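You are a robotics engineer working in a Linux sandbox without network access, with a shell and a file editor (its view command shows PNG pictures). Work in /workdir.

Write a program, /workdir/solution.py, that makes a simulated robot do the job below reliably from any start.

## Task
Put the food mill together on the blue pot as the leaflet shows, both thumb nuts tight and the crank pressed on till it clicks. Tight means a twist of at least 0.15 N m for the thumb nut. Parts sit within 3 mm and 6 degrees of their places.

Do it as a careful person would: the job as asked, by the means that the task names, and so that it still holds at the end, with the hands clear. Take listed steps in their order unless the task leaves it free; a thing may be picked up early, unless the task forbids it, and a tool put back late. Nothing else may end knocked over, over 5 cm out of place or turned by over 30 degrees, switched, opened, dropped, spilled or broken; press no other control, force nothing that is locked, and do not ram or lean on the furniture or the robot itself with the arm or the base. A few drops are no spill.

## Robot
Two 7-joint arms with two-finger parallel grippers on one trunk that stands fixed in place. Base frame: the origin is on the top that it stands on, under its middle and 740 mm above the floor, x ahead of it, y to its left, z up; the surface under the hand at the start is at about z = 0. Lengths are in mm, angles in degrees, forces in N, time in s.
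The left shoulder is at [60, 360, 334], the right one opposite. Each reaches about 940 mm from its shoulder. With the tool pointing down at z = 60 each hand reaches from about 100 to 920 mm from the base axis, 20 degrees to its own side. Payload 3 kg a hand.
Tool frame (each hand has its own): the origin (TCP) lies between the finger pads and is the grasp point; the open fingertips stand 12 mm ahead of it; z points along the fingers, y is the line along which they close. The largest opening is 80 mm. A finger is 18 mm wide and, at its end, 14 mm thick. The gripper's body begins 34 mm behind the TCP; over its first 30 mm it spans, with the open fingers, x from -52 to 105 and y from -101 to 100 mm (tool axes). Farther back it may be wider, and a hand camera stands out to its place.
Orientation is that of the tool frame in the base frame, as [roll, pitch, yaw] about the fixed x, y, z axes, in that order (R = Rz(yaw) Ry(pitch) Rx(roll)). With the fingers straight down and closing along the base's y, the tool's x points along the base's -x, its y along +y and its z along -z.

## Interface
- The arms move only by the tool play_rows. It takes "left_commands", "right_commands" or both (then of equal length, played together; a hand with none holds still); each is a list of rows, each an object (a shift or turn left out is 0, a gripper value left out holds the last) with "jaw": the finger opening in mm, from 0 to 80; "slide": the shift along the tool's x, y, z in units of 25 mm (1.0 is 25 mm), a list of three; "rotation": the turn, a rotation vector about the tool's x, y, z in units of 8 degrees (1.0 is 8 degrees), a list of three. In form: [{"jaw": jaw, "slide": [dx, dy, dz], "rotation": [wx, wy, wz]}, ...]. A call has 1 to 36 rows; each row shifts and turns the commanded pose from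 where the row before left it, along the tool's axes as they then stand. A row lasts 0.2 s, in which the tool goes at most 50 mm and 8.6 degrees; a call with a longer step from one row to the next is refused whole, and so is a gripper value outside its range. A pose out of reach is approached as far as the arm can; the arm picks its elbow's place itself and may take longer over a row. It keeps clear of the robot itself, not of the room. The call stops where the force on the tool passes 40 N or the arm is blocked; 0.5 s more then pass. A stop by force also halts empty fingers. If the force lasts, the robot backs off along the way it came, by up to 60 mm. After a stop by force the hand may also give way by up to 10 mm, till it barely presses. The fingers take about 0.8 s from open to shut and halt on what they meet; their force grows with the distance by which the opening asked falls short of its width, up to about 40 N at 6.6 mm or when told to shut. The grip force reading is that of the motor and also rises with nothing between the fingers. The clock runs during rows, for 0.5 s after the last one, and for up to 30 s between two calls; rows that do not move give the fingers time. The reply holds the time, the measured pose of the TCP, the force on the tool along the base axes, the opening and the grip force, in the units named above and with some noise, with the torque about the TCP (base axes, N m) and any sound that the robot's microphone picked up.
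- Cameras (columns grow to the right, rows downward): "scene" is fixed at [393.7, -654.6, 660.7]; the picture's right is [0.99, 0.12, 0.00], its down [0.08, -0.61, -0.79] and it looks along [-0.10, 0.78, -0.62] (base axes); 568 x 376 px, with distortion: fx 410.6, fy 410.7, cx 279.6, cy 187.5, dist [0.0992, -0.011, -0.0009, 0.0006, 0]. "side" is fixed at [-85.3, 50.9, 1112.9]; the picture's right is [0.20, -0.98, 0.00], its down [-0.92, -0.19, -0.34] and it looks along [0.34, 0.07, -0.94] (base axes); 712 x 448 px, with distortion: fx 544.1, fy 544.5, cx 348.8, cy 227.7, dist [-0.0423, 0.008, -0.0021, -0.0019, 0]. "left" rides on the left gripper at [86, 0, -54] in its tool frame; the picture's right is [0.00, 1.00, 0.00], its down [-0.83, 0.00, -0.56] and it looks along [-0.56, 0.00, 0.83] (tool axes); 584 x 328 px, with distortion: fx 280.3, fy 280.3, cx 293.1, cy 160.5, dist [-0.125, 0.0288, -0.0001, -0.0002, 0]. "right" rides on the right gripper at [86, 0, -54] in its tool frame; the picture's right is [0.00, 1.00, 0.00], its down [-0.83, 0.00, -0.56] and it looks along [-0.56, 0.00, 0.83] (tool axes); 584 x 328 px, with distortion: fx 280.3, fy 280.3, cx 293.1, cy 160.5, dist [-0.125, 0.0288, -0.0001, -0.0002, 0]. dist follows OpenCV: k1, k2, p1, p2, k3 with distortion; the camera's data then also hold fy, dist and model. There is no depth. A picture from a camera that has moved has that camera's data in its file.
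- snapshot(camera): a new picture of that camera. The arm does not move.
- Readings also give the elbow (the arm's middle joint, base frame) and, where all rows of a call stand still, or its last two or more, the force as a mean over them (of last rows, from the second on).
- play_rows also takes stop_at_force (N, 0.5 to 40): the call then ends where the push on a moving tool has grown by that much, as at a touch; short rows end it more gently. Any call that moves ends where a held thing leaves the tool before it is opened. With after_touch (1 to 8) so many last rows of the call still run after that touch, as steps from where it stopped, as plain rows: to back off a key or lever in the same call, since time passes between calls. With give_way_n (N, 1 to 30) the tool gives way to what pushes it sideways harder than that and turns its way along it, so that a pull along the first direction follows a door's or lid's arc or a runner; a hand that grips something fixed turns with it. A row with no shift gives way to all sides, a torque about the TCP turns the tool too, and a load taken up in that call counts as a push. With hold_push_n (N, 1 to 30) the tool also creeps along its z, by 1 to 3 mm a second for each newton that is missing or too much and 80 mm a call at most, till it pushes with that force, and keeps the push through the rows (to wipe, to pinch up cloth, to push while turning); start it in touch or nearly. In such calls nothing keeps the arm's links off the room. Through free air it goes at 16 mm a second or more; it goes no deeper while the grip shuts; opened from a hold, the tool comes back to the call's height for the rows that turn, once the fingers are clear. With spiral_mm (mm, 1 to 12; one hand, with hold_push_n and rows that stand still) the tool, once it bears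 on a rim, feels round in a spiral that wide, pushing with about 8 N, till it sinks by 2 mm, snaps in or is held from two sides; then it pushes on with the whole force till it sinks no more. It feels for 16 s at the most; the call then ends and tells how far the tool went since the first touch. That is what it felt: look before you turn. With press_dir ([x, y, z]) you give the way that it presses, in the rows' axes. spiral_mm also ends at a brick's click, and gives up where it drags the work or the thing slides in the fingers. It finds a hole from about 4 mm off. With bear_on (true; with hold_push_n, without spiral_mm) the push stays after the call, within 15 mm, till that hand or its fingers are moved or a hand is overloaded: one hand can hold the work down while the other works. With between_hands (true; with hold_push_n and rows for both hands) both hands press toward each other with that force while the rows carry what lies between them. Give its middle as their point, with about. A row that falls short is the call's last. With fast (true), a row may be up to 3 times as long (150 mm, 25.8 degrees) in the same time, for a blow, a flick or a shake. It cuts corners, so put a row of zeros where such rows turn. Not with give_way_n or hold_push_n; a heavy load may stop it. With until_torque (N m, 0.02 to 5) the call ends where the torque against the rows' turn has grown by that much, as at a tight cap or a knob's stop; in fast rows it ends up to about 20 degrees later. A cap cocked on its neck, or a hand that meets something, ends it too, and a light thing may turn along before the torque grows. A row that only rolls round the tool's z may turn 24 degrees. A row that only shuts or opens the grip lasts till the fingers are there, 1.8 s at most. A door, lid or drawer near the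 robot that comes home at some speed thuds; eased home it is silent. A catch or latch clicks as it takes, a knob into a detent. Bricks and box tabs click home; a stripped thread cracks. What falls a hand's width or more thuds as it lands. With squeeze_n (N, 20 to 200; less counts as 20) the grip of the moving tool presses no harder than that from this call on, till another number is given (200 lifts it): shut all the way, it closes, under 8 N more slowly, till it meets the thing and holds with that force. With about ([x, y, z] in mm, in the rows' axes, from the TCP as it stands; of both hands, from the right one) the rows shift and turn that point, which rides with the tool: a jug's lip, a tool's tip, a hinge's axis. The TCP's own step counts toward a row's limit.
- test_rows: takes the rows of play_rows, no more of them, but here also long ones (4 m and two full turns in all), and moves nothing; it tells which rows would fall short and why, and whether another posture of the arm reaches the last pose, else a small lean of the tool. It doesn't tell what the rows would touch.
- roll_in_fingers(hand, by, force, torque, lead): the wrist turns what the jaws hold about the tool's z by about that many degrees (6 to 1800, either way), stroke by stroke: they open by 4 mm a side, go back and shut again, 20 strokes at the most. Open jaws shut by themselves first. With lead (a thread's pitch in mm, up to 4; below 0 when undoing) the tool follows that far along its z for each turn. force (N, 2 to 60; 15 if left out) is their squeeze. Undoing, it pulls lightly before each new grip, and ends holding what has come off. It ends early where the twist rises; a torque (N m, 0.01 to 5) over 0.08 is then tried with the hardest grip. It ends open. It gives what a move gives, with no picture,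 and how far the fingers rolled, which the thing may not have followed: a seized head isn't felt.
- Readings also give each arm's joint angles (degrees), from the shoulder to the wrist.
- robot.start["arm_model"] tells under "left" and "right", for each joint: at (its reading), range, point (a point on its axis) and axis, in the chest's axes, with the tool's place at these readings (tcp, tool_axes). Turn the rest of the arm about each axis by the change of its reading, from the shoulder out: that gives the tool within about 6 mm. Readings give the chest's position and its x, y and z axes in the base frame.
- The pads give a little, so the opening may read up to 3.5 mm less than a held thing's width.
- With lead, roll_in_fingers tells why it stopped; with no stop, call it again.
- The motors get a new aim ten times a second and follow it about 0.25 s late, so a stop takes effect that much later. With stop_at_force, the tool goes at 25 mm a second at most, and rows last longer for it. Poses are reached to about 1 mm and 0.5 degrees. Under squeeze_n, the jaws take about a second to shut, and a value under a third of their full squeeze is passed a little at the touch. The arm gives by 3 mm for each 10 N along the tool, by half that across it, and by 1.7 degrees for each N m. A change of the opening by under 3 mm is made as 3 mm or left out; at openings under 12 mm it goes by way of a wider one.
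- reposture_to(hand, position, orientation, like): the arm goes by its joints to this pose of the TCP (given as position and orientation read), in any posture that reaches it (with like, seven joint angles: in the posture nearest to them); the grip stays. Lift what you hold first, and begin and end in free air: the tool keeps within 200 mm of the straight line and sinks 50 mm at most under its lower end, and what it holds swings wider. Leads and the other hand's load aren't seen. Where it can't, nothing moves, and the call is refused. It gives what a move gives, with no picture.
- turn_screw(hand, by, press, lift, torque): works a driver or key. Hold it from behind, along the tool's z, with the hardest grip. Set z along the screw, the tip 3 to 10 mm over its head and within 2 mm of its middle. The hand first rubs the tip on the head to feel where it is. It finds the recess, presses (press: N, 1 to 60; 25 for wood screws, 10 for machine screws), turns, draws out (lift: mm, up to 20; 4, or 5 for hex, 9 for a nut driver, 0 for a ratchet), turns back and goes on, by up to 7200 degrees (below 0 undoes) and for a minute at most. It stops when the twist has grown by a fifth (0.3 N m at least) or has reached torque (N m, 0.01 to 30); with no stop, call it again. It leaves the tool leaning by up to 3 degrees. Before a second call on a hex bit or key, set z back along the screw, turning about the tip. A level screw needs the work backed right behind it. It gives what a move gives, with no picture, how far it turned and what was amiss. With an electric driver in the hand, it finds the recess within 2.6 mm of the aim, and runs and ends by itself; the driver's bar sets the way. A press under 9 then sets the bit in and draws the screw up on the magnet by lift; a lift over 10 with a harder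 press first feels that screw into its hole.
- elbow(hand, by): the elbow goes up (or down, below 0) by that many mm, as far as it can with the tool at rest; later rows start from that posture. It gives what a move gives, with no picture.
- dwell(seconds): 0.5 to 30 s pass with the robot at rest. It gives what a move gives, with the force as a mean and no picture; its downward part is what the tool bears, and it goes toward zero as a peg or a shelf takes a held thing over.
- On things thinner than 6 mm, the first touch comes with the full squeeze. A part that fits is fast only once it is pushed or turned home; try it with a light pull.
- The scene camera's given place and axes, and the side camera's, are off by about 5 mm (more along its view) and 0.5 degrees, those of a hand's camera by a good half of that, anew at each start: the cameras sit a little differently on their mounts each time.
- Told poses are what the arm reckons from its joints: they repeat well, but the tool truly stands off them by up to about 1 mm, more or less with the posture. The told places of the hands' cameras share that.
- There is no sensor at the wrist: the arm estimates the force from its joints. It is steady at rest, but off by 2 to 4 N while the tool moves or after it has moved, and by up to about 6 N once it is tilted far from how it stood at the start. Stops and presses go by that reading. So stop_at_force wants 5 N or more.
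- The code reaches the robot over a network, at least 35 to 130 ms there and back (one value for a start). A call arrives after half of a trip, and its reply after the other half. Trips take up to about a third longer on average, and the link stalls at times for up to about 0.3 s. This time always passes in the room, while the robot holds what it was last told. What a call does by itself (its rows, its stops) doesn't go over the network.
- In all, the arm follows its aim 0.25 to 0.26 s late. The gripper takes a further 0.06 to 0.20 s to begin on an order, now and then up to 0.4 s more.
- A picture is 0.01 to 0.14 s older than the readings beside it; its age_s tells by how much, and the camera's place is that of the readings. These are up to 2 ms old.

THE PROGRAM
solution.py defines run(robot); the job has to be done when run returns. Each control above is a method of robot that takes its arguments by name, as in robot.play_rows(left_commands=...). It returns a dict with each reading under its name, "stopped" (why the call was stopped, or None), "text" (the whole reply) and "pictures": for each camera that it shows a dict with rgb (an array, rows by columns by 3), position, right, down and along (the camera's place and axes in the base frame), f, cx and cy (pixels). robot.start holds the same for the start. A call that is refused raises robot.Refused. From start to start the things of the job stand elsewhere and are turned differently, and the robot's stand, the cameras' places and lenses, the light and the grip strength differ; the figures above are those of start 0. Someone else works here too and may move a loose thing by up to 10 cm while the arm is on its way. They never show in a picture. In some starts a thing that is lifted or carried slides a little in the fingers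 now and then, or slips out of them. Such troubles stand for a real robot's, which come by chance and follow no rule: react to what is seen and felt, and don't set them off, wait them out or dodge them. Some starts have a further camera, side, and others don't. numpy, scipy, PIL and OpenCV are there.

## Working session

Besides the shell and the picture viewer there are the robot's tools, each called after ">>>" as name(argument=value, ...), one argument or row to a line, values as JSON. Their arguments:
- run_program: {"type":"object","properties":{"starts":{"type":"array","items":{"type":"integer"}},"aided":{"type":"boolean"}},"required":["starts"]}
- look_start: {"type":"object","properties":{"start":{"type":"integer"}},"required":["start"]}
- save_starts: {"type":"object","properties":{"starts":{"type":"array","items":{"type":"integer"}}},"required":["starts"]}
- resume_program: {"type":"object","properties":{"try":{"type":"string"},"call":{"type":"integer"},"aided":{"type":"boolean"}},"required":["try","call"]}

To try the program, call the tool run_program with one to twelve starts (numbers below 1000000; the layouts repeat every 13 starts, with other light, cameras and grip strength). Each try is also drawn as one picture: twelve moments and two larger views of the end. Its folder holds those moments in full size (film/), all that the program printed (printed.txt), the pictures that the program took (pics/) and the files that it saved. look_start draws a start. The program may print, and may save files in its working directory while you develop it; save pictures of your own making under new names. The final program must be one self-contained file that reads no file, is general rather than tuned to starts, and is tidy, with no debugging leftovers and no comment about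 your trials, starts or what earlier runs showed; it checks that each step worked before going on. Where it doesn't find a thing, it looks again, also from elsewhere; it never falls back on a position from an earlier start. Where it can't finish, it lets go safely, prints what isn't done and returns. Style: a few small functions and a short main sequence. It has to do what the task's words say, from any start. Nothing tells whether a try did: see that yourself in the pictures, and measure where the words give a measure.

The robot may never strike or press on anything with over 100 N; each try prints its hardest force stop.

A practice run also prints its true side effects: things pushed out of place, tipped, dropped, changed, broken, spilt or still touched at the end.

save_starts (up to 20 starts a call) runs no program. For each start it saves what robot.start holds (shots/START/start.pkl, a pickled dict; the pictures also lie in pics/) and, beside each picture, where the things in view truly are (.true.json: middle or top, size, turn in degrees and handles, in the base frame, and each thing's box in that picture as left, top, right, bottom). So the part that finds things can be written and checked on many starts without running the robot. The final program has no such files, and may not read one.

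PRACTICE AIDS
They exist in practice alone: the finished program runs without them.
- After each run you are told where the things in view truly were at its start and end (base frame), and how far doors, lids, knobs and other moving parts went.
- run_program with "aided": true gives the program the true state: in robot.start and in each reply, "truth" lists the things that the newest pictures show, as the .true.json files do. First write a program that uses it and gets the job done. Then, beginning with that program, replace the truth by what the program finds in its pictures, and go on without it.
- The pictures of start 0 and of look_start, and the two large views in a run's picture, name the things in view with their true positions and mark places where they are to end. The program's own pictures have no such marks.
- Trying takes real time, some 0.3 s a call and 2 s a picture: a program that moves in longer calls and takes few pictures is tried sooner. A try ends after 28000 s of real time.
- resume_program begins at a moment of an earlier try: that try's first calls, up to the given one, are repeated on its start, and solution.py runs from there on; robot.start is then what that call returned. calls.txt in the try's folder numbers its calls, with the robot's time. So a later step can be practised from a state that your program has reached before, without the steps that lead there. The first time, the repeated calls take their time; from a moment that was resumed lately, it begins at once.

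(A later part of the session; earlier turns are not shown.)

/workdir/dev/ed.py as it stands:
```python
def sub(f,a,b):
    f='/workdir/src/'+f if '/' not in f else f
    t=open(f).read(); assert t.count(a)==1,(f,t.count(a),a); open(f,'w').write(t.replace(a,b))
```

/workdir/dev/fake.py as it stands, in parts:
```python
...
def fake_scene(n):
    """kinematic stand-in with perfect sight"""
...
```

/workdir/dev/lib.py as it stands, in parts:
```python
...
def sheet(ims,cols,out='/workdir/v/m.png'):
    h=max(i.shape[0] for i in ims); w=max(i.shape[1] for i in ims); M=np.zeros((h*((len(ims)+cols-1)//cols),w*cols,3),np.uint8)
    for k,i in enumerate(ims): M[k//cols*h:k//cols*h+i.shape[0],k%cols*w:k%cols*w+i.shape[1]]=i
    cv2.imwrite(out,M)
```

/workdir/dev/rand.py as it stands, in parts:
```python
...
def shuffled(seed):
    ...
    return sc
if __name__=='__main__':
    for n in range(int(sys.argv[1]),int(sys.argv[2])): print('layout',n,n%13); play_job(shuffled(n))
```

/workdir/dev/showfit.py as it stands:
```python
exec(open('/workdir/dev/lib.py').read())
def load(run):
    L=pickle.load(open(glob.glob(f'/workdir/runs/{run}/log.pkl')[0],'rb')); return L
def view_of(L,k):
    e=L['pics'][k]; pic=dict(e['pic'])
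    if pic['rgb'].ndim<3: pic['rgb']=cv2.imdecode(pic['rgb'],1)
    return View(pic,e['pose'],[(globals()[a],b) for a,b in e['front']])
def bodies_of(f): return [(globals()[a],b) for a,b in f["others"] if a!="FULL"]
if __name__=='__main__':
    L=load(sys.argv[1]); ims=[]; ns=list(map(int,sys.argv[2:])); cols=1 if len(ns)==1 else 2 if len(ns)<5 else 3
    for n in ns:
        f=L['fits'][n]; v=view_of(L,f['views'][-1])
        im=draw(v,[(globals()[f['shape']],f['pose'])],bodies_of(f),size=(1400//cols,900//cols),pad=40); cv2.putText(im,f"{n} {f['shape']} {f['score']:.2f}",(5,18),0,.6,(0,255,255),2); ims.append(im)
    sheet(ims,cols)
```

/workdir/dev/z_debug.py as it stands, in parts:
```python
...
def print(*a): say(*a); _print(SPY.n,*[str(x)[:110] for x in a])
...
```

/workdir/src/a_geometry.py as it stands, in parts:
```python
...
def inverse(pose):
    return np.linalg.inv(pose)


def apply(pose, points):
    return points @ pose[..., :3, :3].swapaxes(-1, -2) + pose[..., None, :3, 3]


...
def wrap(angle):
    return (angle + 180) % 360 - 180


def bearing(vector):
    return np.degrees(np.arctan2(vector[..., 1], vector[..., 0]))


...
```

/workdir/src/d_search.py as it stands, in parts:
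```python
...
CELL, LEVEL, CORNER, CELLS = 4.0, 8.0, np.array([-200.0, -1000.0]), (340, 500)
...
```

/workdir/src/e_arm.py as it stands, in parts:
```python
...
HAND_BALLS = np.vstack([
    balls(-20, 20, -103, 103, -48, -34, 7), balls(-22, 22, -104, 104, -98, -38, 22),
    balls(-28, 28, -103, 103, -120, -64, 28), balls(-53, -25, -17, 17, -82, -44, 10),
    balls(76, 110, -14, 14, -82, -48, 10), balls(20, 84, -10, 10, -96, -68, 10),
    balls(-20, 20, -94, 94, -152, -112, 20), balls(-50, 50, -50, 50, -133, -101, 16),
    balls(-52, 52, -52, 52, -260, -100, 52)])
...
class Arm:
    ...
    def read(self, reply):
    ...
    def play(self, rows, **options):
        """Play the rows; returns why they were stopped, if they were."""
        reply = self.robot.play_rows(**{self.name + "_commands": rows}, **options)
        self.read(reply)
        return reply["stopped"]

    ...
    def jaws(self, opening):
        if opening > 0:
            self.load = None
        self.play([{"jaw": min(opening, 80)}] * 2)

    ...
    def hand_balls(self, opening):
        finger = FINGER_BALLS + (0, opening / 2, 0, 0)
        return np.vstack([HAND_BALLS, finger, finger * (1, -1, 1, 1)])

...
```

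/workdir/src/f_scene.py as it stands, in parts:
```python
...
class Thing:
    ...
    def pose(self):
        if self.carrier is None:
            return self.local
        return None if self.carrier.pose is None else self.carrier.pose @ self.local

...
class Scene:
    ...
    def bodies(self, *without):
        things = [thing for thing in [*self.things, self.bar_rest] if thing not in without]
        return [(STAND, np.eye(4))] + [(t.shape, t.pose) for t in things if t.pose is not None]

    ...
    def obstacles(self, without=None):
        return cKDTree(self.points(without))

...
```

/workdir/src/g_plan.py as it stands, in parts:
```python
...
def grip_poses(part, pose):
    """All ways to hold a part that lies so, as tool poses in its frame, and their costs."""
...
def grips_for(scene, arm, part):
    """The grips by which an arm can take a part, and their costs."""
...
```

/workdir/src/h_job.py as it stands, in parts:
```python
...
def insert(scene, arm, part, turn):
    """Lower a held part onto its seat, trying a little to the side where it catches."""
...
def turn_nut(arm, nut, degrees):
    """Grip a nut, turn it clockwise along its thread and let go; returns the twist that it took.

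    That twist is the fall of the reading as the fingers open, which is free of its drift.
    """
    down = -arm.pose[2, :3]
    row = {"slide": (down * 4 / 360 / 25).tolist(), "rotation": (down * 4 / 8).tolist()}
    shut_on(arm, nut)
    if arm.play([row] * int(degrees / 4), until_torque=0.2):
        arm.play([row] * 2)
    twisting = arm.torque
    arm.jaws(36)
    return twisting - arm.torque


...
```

```bash
cd /workdir && export OMP_NUM_THREADS=1 OPENBLAS_NUM_THREADS=1 && python - <<'E'
import sys; sys.path.insert(0,'dev')
from ed import sub
sub('src/h_job.py','''    That twist is the fall of the reading as the fingers open, which is free of its drift.
''','''    That twist is the fall of the reading as the fingers open, which is free of its drift.
    It's 0 for a stroke that meets no resistance, after which the reading is unsteady.
''')
sub('src/h_job.py','''    if arm.play([row] * int(degrees / 4), until_torque=0.2):
        arm.play([row] * 2)
    twisting = arm.torque
    arm.jaws(36)
    return twisting - arm.torque
''','''    resisted = arm.play([row] * int(degrees / 4), until_torque=0.2)
    if resisted:
        arm.play([row] * 2)
    twisting = arm.torque
    arm.jaws(36)
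    return twisting - arm.torque if resisted else 0
''')
E
cat > dev/t47.py <<'E'
exec(open('/workdir/dev/showfit.py').read().split("if __name__")[0])
for run in sorted(glob.glob('/workdir/runs/04[024]_*')):
    L=pickle.load(open(run+'/log.pkl','rb')); out=[]; bar=None
    for p in L['pics']:
        for x in p['truth']:
            if x['name']=='cross bar': bar=x['yaw']
        for x in p['truth']:
            if x['name']=='mill crank' and x['centre'][2]>170:
                rel=wrap(x['yaw']-bearing(p['pose'][:3,0])+90)
                out.append(f"z{x['centre'][2]:.0f}:{(x['yaw']-bar+90)%180-90:+.0f}"+(f'(rel{rel:.0f})' if not out else ''))
    print(run[-11:],*out[-7:])
E
python dev/t47.py
```

```text
040_start26 z214:-3(rel27) z199:-1 z180:-1 z180:-1 z180:-1
040_start27 z214:+1(rel31) z198:+0 z181:+1 z180:+1 z180:+1
040_start28 z216:-1(rel-170) z199:+0 z181:+0 z180:+0 z180:+0
040_start29 z179:-1 z179:-1 z179:-1 z179:-1 z179:-1 z179:-1 z179:-1
040_start30 z215:+5(rel155) z199:+0 z181:+0 z181:-1 z181:-1
040_start31 z215:+0(rel170) z199:+0 z181:+0 z180:-1 z180:-1
040_start33 z215:+0(rel30) z198:+0 z180:+0 z180:+0 z180:+0
040_start34 z216:-4(rel-155) z200:+1 z181:+1 z181:+1 z181:+1
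040_start35 z215:-1(rel29) z199:+0 z181:+0 z180:+0 z180:+0
040_start36 z214:+0(rel-10) z198:+0 z181:+0 z180:+0 z180:+0
040_start37 z214:+0(rel-10) z200:+0 z181:+0 z180:+0 z180:+0
040_start38 z216:-1(rel179) z199:-1 z180:-1 z180:+0 z180:+0
042_start39 z215:-9(rel21) z199:+0 z179:+0
042_start41 z215:+0(rel-171) z200:+0 z180:+0 z180:+0 z180:+0 z179:+0
042_start42 z216:-1(rel-150) z199:+0 z181:+0 z180:+0 z180:+0 z179:+1
042_start43 z179:+0 z179:+0 z179:+0 z179:+1 z179:+1 z179:+1 z179:+1
042_start44 z215:+0(rel170) z199:+0 z181:-1 z180:-1 z180:-1 z179:-1
042_start45 z216:-1(rel-161) z198:+0 z181:+0 z181:+0 z181:+0 z179:+0
042_start46 z216:-9(rel20) z198:-11 z181:-12 z180:-12 z180:-12 z179:-13
042_start47 z200:+0 z181:+0 z181:+0 z181:+0 z179:+0 z179:+0 z179:+0
042_start48 z216:+0(rel-170) z200:+0 z180:+0 z181:+0 z181:+0 z179:+0
042_start49 z214:+0(rel-0) z198:+0 z181:+0 z180:+0 z180:+0 z179:-1
042_start50 z214:+3(rel-147) z199:+0 z180:+1 z180:+0 z180:+0 z179:+0
042_start51 z215:-6(rel24) z198:-1 z180:-1 z180:-1 z180:-1 z179:-1
044_start52 z214:+1(rel-20) z198:+1 z181:+1 z180:+1 z180:+1 z179:+2
044_start53 z215:-9(rel21) z197:-10 z180:-10 z180:-10 z180:-10 z179:-10
044_start54 z215:-1(rel-180) z199:-1 z199:+0 z181:+0 z180:+0 z180:+0 z179:+0
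044_start55 z216:-8(rel-157) z199:+0 z181:+0 z181:+0 z181:+0 z179:+0
044_start56 z217:-4(rel-155) z199:+1 z180:+1 z180:+1 z180:+1 z179:+1
044_start57 z216:+0(rel170) z199:+0 z181:+0 z181:+0 z181:+0 z179:+0
044_start58 z216:-1(rel-161) z199:+0 z181:+0 z180:+0 z180:+0 z179:+0
044_start59 z215:+0(rel30) z199:+0 z181:+0 z180:+0 z180:+0 z179:+0
044_start60 z215:+1(rel-149) z200:+1 z181:+1 z180:+1 z180:+1 z179:+2
044_start61 z217:+0(rel-170) z199:+0 z181:+0 z181:+0 z181:+0 z179:+0
044_start62 z199:+0 z181:+0 z181:+0 z181:+0 z179:+0 z179:+0 z179:+0
044_start63 z216:-5(rel-155) z199:+1 z181:+1 z180:+1 z180:+1 z179:+1
```

```bash
cd /workdir && cat v/ra.txt v/rb.txt | awk '/^layout/{l=$0} /SETBACK|short/{print l": "$0}'; cat v/ra.txt v/rb.txt | grep -c layout; cat v/ra.txt v/rb.txt | grep -o "[0-9.]*s " | sort -n | tail -5
```

```text
layout 0 0:     SETBACK no arm can move the cross bar
layout 3 3:     SETBACK there is no free way for the left hand
layout 16 3:     SETBACK there is no free way for the left hand
layout 20 7:     SETBACK no arm can move the cross bar
layout 26 0:     SETBACK no arm can move the cross bar
layout 27 1:     SETBACK no arm can move the crank
layout 47 8:     SETBACK no arm can move the crank
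layout 47 8:     SETBACK no arm can move the crank
51
28.9s 
32.4s 
32.5s 
56.1s 
247.4s 
```

```bash
cd /workdir && export OMP_NUM_THREADS=1 OPENBLAS_NUM_THREADS=1 && pkill -f rand.py; cat > dev/t48.py <<'E'
exec(open('/workdir/dev/rand.py').read().rsplit("if __name__",1)[0])
def plot(sc,title):
    im=np.full((450,650,3),255,np.uint8); f=lambda p:(np.c_[325-p[:,1]/2.6,380-p[:,0]/2.6]).astype(int)
    for x,y in f(CORNER+CELL*np.argwhere(sc.table)[::7]):
        if 0<=x<650 and 0<=y<450: im[y,x]=(150,200,230)
    cols=[(0,0,0),(150,150,150),(255,0,0),(0,0,255),(0,150,0),(200,0,200),(0,120,255),(120,120,0),(0,0,0),(0,0,0),(0,200,200),(90,60,30)]
    for (sh,P),c in zip(sc.bodies(),cols):
        for x,y in f(apply(P,sh.points)):
            if 0<=x<650 and 0<=y<450: im[y,x]=c
    cv2.putText(im,title,(5,18),0,.6,(0,0,0),2); return im
if __name__=='__main__':
    ims=[]
    for n in map(int,sys.argv[1:]):
        sc=shuffled(n); ims.append(plot(sc,str(n)))
    sheet(ims,3)
E
python dev/t48.py 0 20 26 3 16 27 47; awk '/^layout (3|16|27|47) /{p=1;print;next} /^layout/{p=0} p' v/ra.txt v/rb.txt | cut -c1-120
```

```text
layout 3 3
    SETBACK there is no free way for the left hand
    crank seat 0.7s None
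    crank shift 1.4s None
    crank shift 0.8s 13.1 left (r559 z16 s-3 l1) -> (r393 z16 s24 l1)
    crank seat 0.3s None
    crank shift 0.7s 16.2 left (r385 z19 s-163 l-31) -> (r328 z31 s-59 l60)
layout 16 3
    paddle seat 2.5s 6.5 left (r212 z82 s-68 l45) -> (r634 z149 s-88 l45)
    SETBACK there is no free way for the left hand
    crank seat 1.4s None
    crank shift 1.7s None
    crank shift 1.8s 13.1 left (r501 z16 s-116 l1) -> (r549 z16 s57 l1)
    crank seat 1.2s None
    crank shift 1.9s 16.0 left (r509 z19 s-127 l-31) -> (r486 z31 s-124 l60)
layout 27 1
    spacer shift 56.1s 6.4 right (r632 z17 s-59 l30) -> (r599 z17 s-39 l30)
    crank seat 0.7s None
    crank shift 0.9s None
    crank shift 0.4s None
    crank shift 0.5s None
    crank shift 0.4s None
    SETBACK no arm can move the crank
layout 47 8
    crank shift 0.2s None
    crank shift 0.2s None
    crank shift 0.2s None
    crank shift 0.2s None
    SETBACK no arm can move the crank
    sieve disc seat 7.4s None
    sieve disc shift 4.7s 6.6 right (r256 z23 s1 l30) -> (r640 z23 s9 l30)
    crank seat 0.2s None
    crank shift 0.2s None
    crank shift 0.2s None
    crank shift 0.2s None
    crank shift 0.2s None
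    SETBACK no arm can move the crank
```

View /workdir/v/m.png

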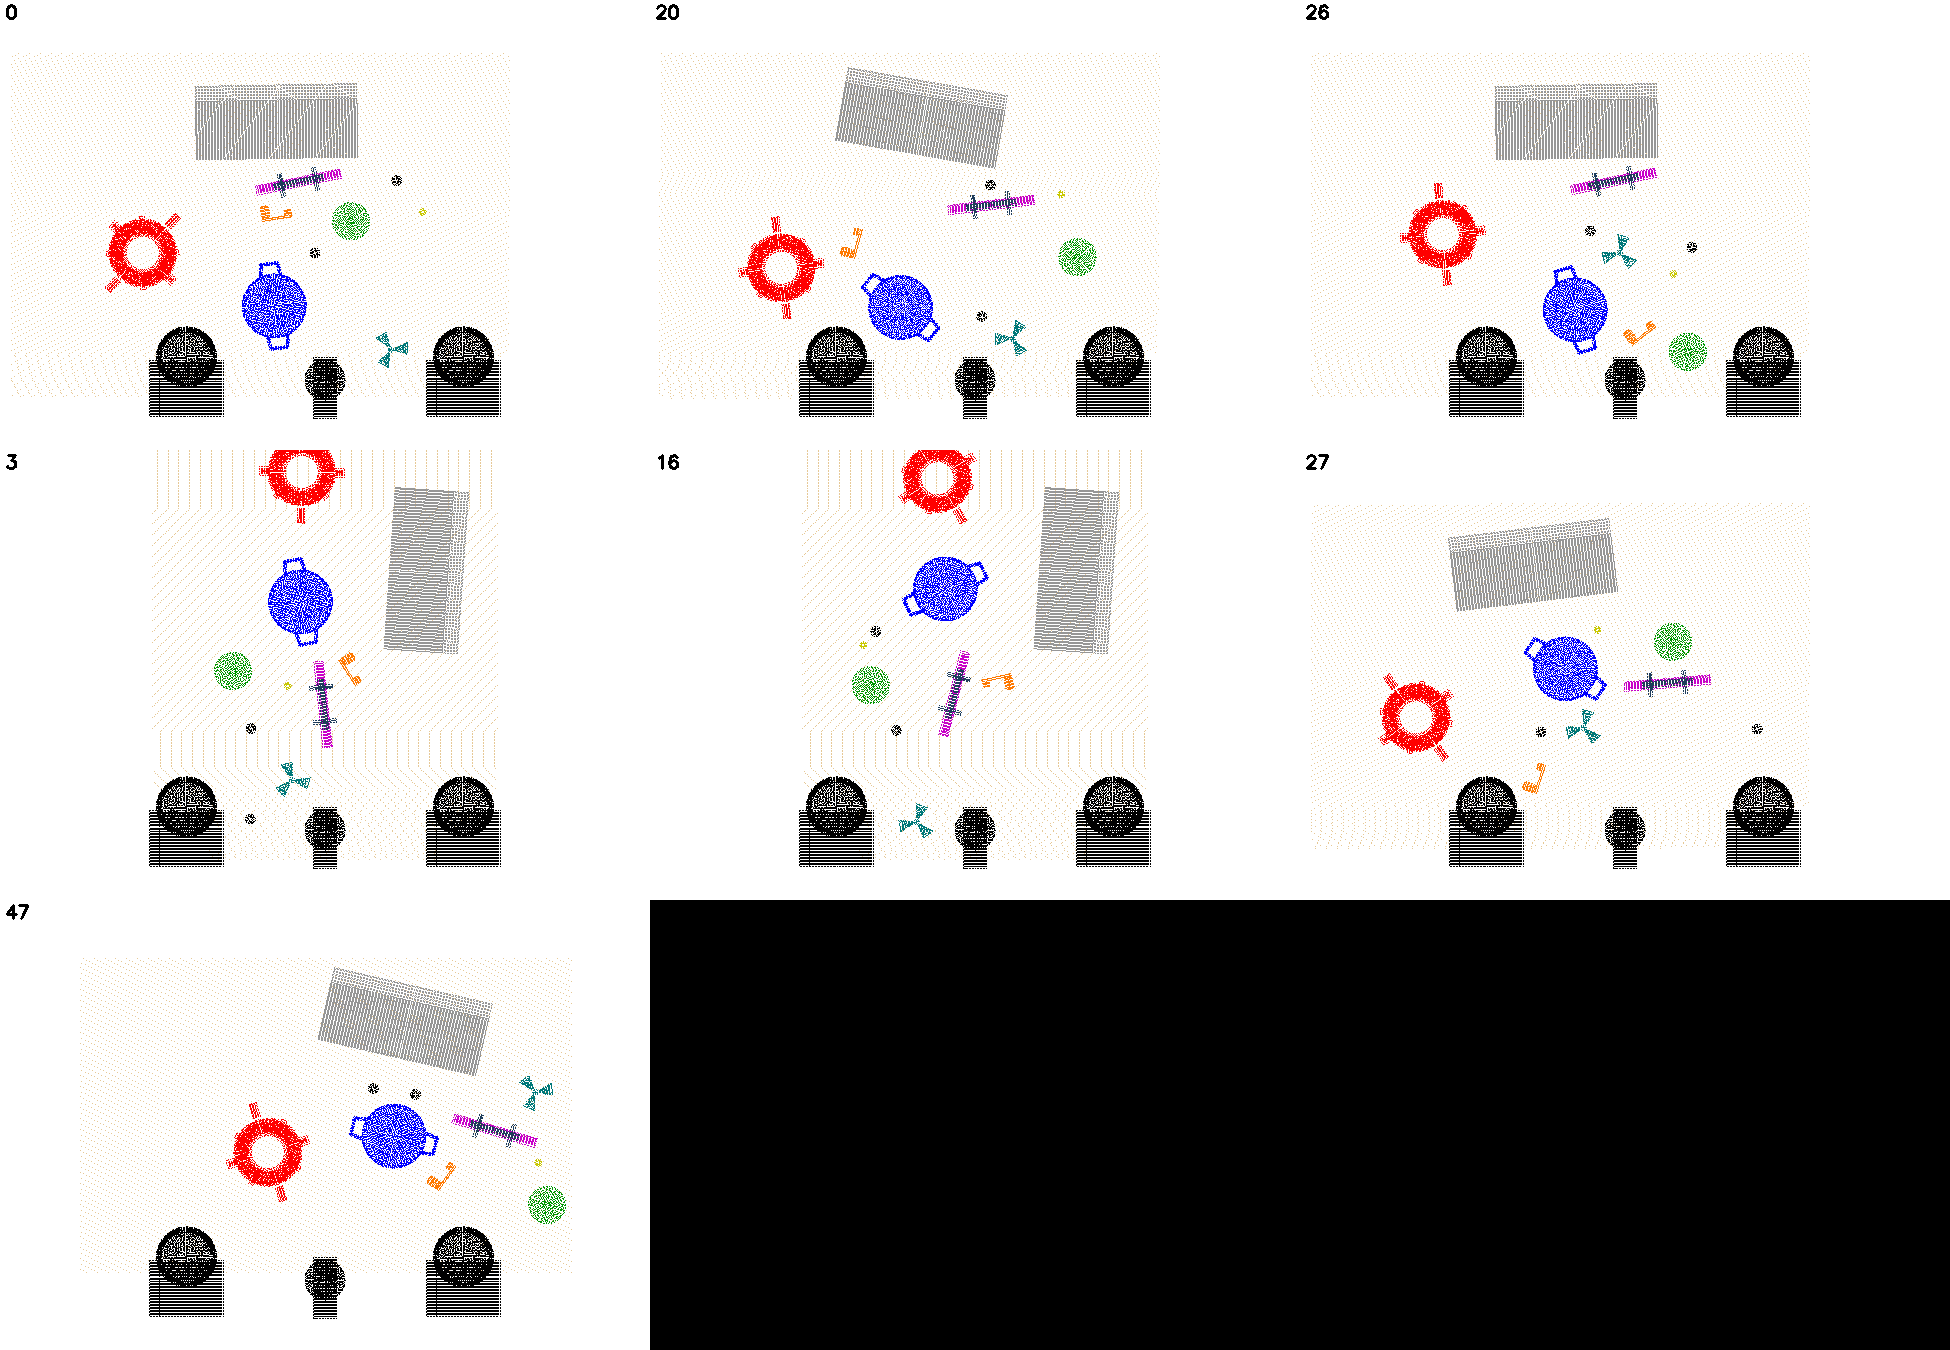

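```bash
cd /workdir && export OMP_NUM_THREADS=1 OPENBLAS_NUM_THREADS=1 && cat > dev/t49.py <<'E'
exec(open('/workdir/dev/fake.py').read().split("if __name__")[0])
for n in range(13):
    sc=fake_scene(n); L=inverse(sc.leaflet.pose)
    B=L@sc.bar.pose; Pp=L@sc.pot.pose; Bo=L@sc.bowl.pose
    s=f'{n} in leaflet frame: bar {B[:2,3].round()} yaw {wrap(2*bearing(B[:3,0]))/2:.0f} pot {Pp[:2,3].round()} bowl {Bo[:2,3].round()}'
    for part in (sc.bar,sc.crank):
        g,c=grip_poses(part,part.pose); H=sc.arms[0].hand_balls(part.width+24)
        room=(sc.obstacles(part).query(apply(part.pose@g,H[:,:3]))[0]-H[:,3])
        cs=[grips_for(sc,a,part)[1] for a in sc.arms]
        s+=f' | {part.name} room {room[:,:len(HAND_BALLS)].min(1).max():.0f} n {sum(np.isfinite(c).sum() for c in cs)} cost {min(c.min() for c in cs):.1f}'
    print(s)
E
python dev/t49.py; head -c 1500 shots/0/pics/*scene*.true.json
```

```text
0 in leaflet frame: bar [  70. -165.] yaw 9 pot [ -31. -488.] bowl [-331. -301.] | cross bar room 3 n 8 cost 16.1 | crank room 40 n 28 cost 5.5
1 in leaflet frame: bar [ 292. -311.] yaw 4 pot [  36. -291.] bowl [-319. -348.] | cross bar room 52 n 26 cost 0.8 | crank room 46 n 37 cost 3.6
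2 in leaflet frame: bar [ 319. -133.] yaw 11 pot [  47. -280.] bowl [-282. -412.] | cross bar room 52 n 9 cost 0.9 | crank room 48 n 28 cost 3.6
3 in leaflet frame: bar [ 366. -267.] yaw 3 pot [  76. -341.] bowl [-226. -369.] | cross bar room 45 n 33 cost 0.8 | crank room 76 n 27 cost 4.7
4 in leaflet frame: bar [ 282. -283.] yaw -7 pot [  39. -435.] bowl [-274. -326.] | cross bar room 52 n 33 cost 0.8 | crank room 40 n 31 cost 3.5
5 in leaflet frame: bar [ 272. -173.] yaw -3 pot [  22. -291.] bowl [-251. -284.] | cross bar room 44 n 19 cost 0.8 | crank room 79 n 33 cost 3.5
6 in leaflet frame: bar [ 381. -120.] yaw -12 pot [ 110. -324.] bowl [-193. -361.] | cross bar room 52 n 13 cost 1.2 | crank room 105 n 29 cost 3.5
7 in leaflet frame: bar [ 246. -158.] yaw 11 pot [  27. -480.] bowl [-297. -449.] | cross bar room 25 n 13 cost 2.4 | crank room 12 n 8 cost 9.0
8 in leaflet frame: bar [ 310. -197.] yaw -4 pot [  60. -308.] bowl [-246. -376.] | cross bar room 51 n 15 cost 3.4 | crank room 64 n 21 cost 5.1
9 in leaflet frame: bar [ 218. -164.] yaw 0 pot [  29. -348.] bowl [-362. -284.] | cross bar room 21 n 6 cost 3.9 | crank room 55 n 20 cost 5.8
10 in leaflet frame: bar [ 288. -257.] yaw -10 pot [  86. -384.] bowl [-217. -268.] | cross bar room 52 n 16 cost 1.2 | crank room 51 n 5 cost 9.2
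11 in leaflet frame: bar [ 200. -302.] yaw -33 pot [ -57. -407.] bowl [-294. -271.] | cross bar room 52 n 26 cost 0.8 | crank room 41 n 25 cost 4.1
12 in leaflet frame: bar [364. -85.] yaw 7 pot [ 107. -365.] bowl [-211. -349.] | cross bar room 52 n 24 cost 0.8 | crank room 58 n 16 cost 8.6
{"time_s": 0.0, "things": [{"name": "enamel pot", "centre": [183.0, 148.0, 45.0], "size": [164.0, 235.0, 90.0], "yaw": -98.0, "tilt": 0, "foot_top_z": [0.0, 90.0], "box": [190, 150, 281, 218]}, {"name": "mill bowl", "centre": [364.0, 452.0, 48.0], "size": [222.0, 268.0, 95.0], "yaw": 78.0, "tilt": 0, "foot_top_z": [0.0, 95.0], "box": [273, 100, 361, 151]}, {"name": "sieve disc", "centre": [72.0, -135.0, 10.0], "size": [97.0, 97.0, 19.0], "yaw": 88.0, "tilt": 0, "foot_top_z": [0.0, 19.0], "box": [128, 259, 178, 298]}, {"name": "mill paddle", "centre": [326.0, -172.0, 52.0], "size": [87.0, 90.0, 104.0], "yaw": -10.0, "tilt": 0, "foot_top_z": [0.0, 105.0], "box": [253, 268, 298, 319]}, {"name": "spacer sleeve", "centre": [350.0, 93.0, 8.0], "size": [18.0, 17.0, 16.0], "yaw": -25.0, "tilt": 0, "foot_top_z": [0.0, 17.0], "box": [295, 210, 303, 219]}, {"name": "cross bar", "centre": [507.0, 53.0, 18.0], "size": [224.0, 24.0, 8.0], "yaw": -80.0, "tilt": 0, "foot_top_z": [14.0, 22.0], "box": [353, 197, 383, 268]}, {"name": "thumb nut", "centre": [356.0, 22.0, 8.0], "size": [26.0, 25.0, 16.0], "yaw": 136.0, "tilt": 0, "foot_top_z": [0.0, 16.0], "box": [294, 229, 305, 240]}, {"name": "thumb nut", "centre": [432.0, -220.0, 8.0], "size": [26.0, 25.0, 16.0], "yaw": -8.0, "tilt": 0, "foot_top_z": [0.0, 16.0], "box": [321, 324, 337, 341]}, {"name": "mill crank", "centre": [165.0, -17.0, 10.0], "size": [78.0, 22.0, 39.0], "yaw": 36.0, "tilt": 91, "foot_top_z": [-3.0, 23.0], "box": [194, 226,
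```

```bash
cd /workdir && ls && wc -l src/*.py
```

```text
dev
pics
runs
shots
solution.py
src
src_bak1
src_bak2
src_bak3
src_bak4
start0
v
  101 src/a_geometry.py
  144 src/b_shapes.py
  144 src/c_vision.py
  130 src/d_search.py
  231 src/e_arm.py
  160 src/f_scene.py
  183 src/g_plan.py
  330 src/h_job.py
 1423 total
```

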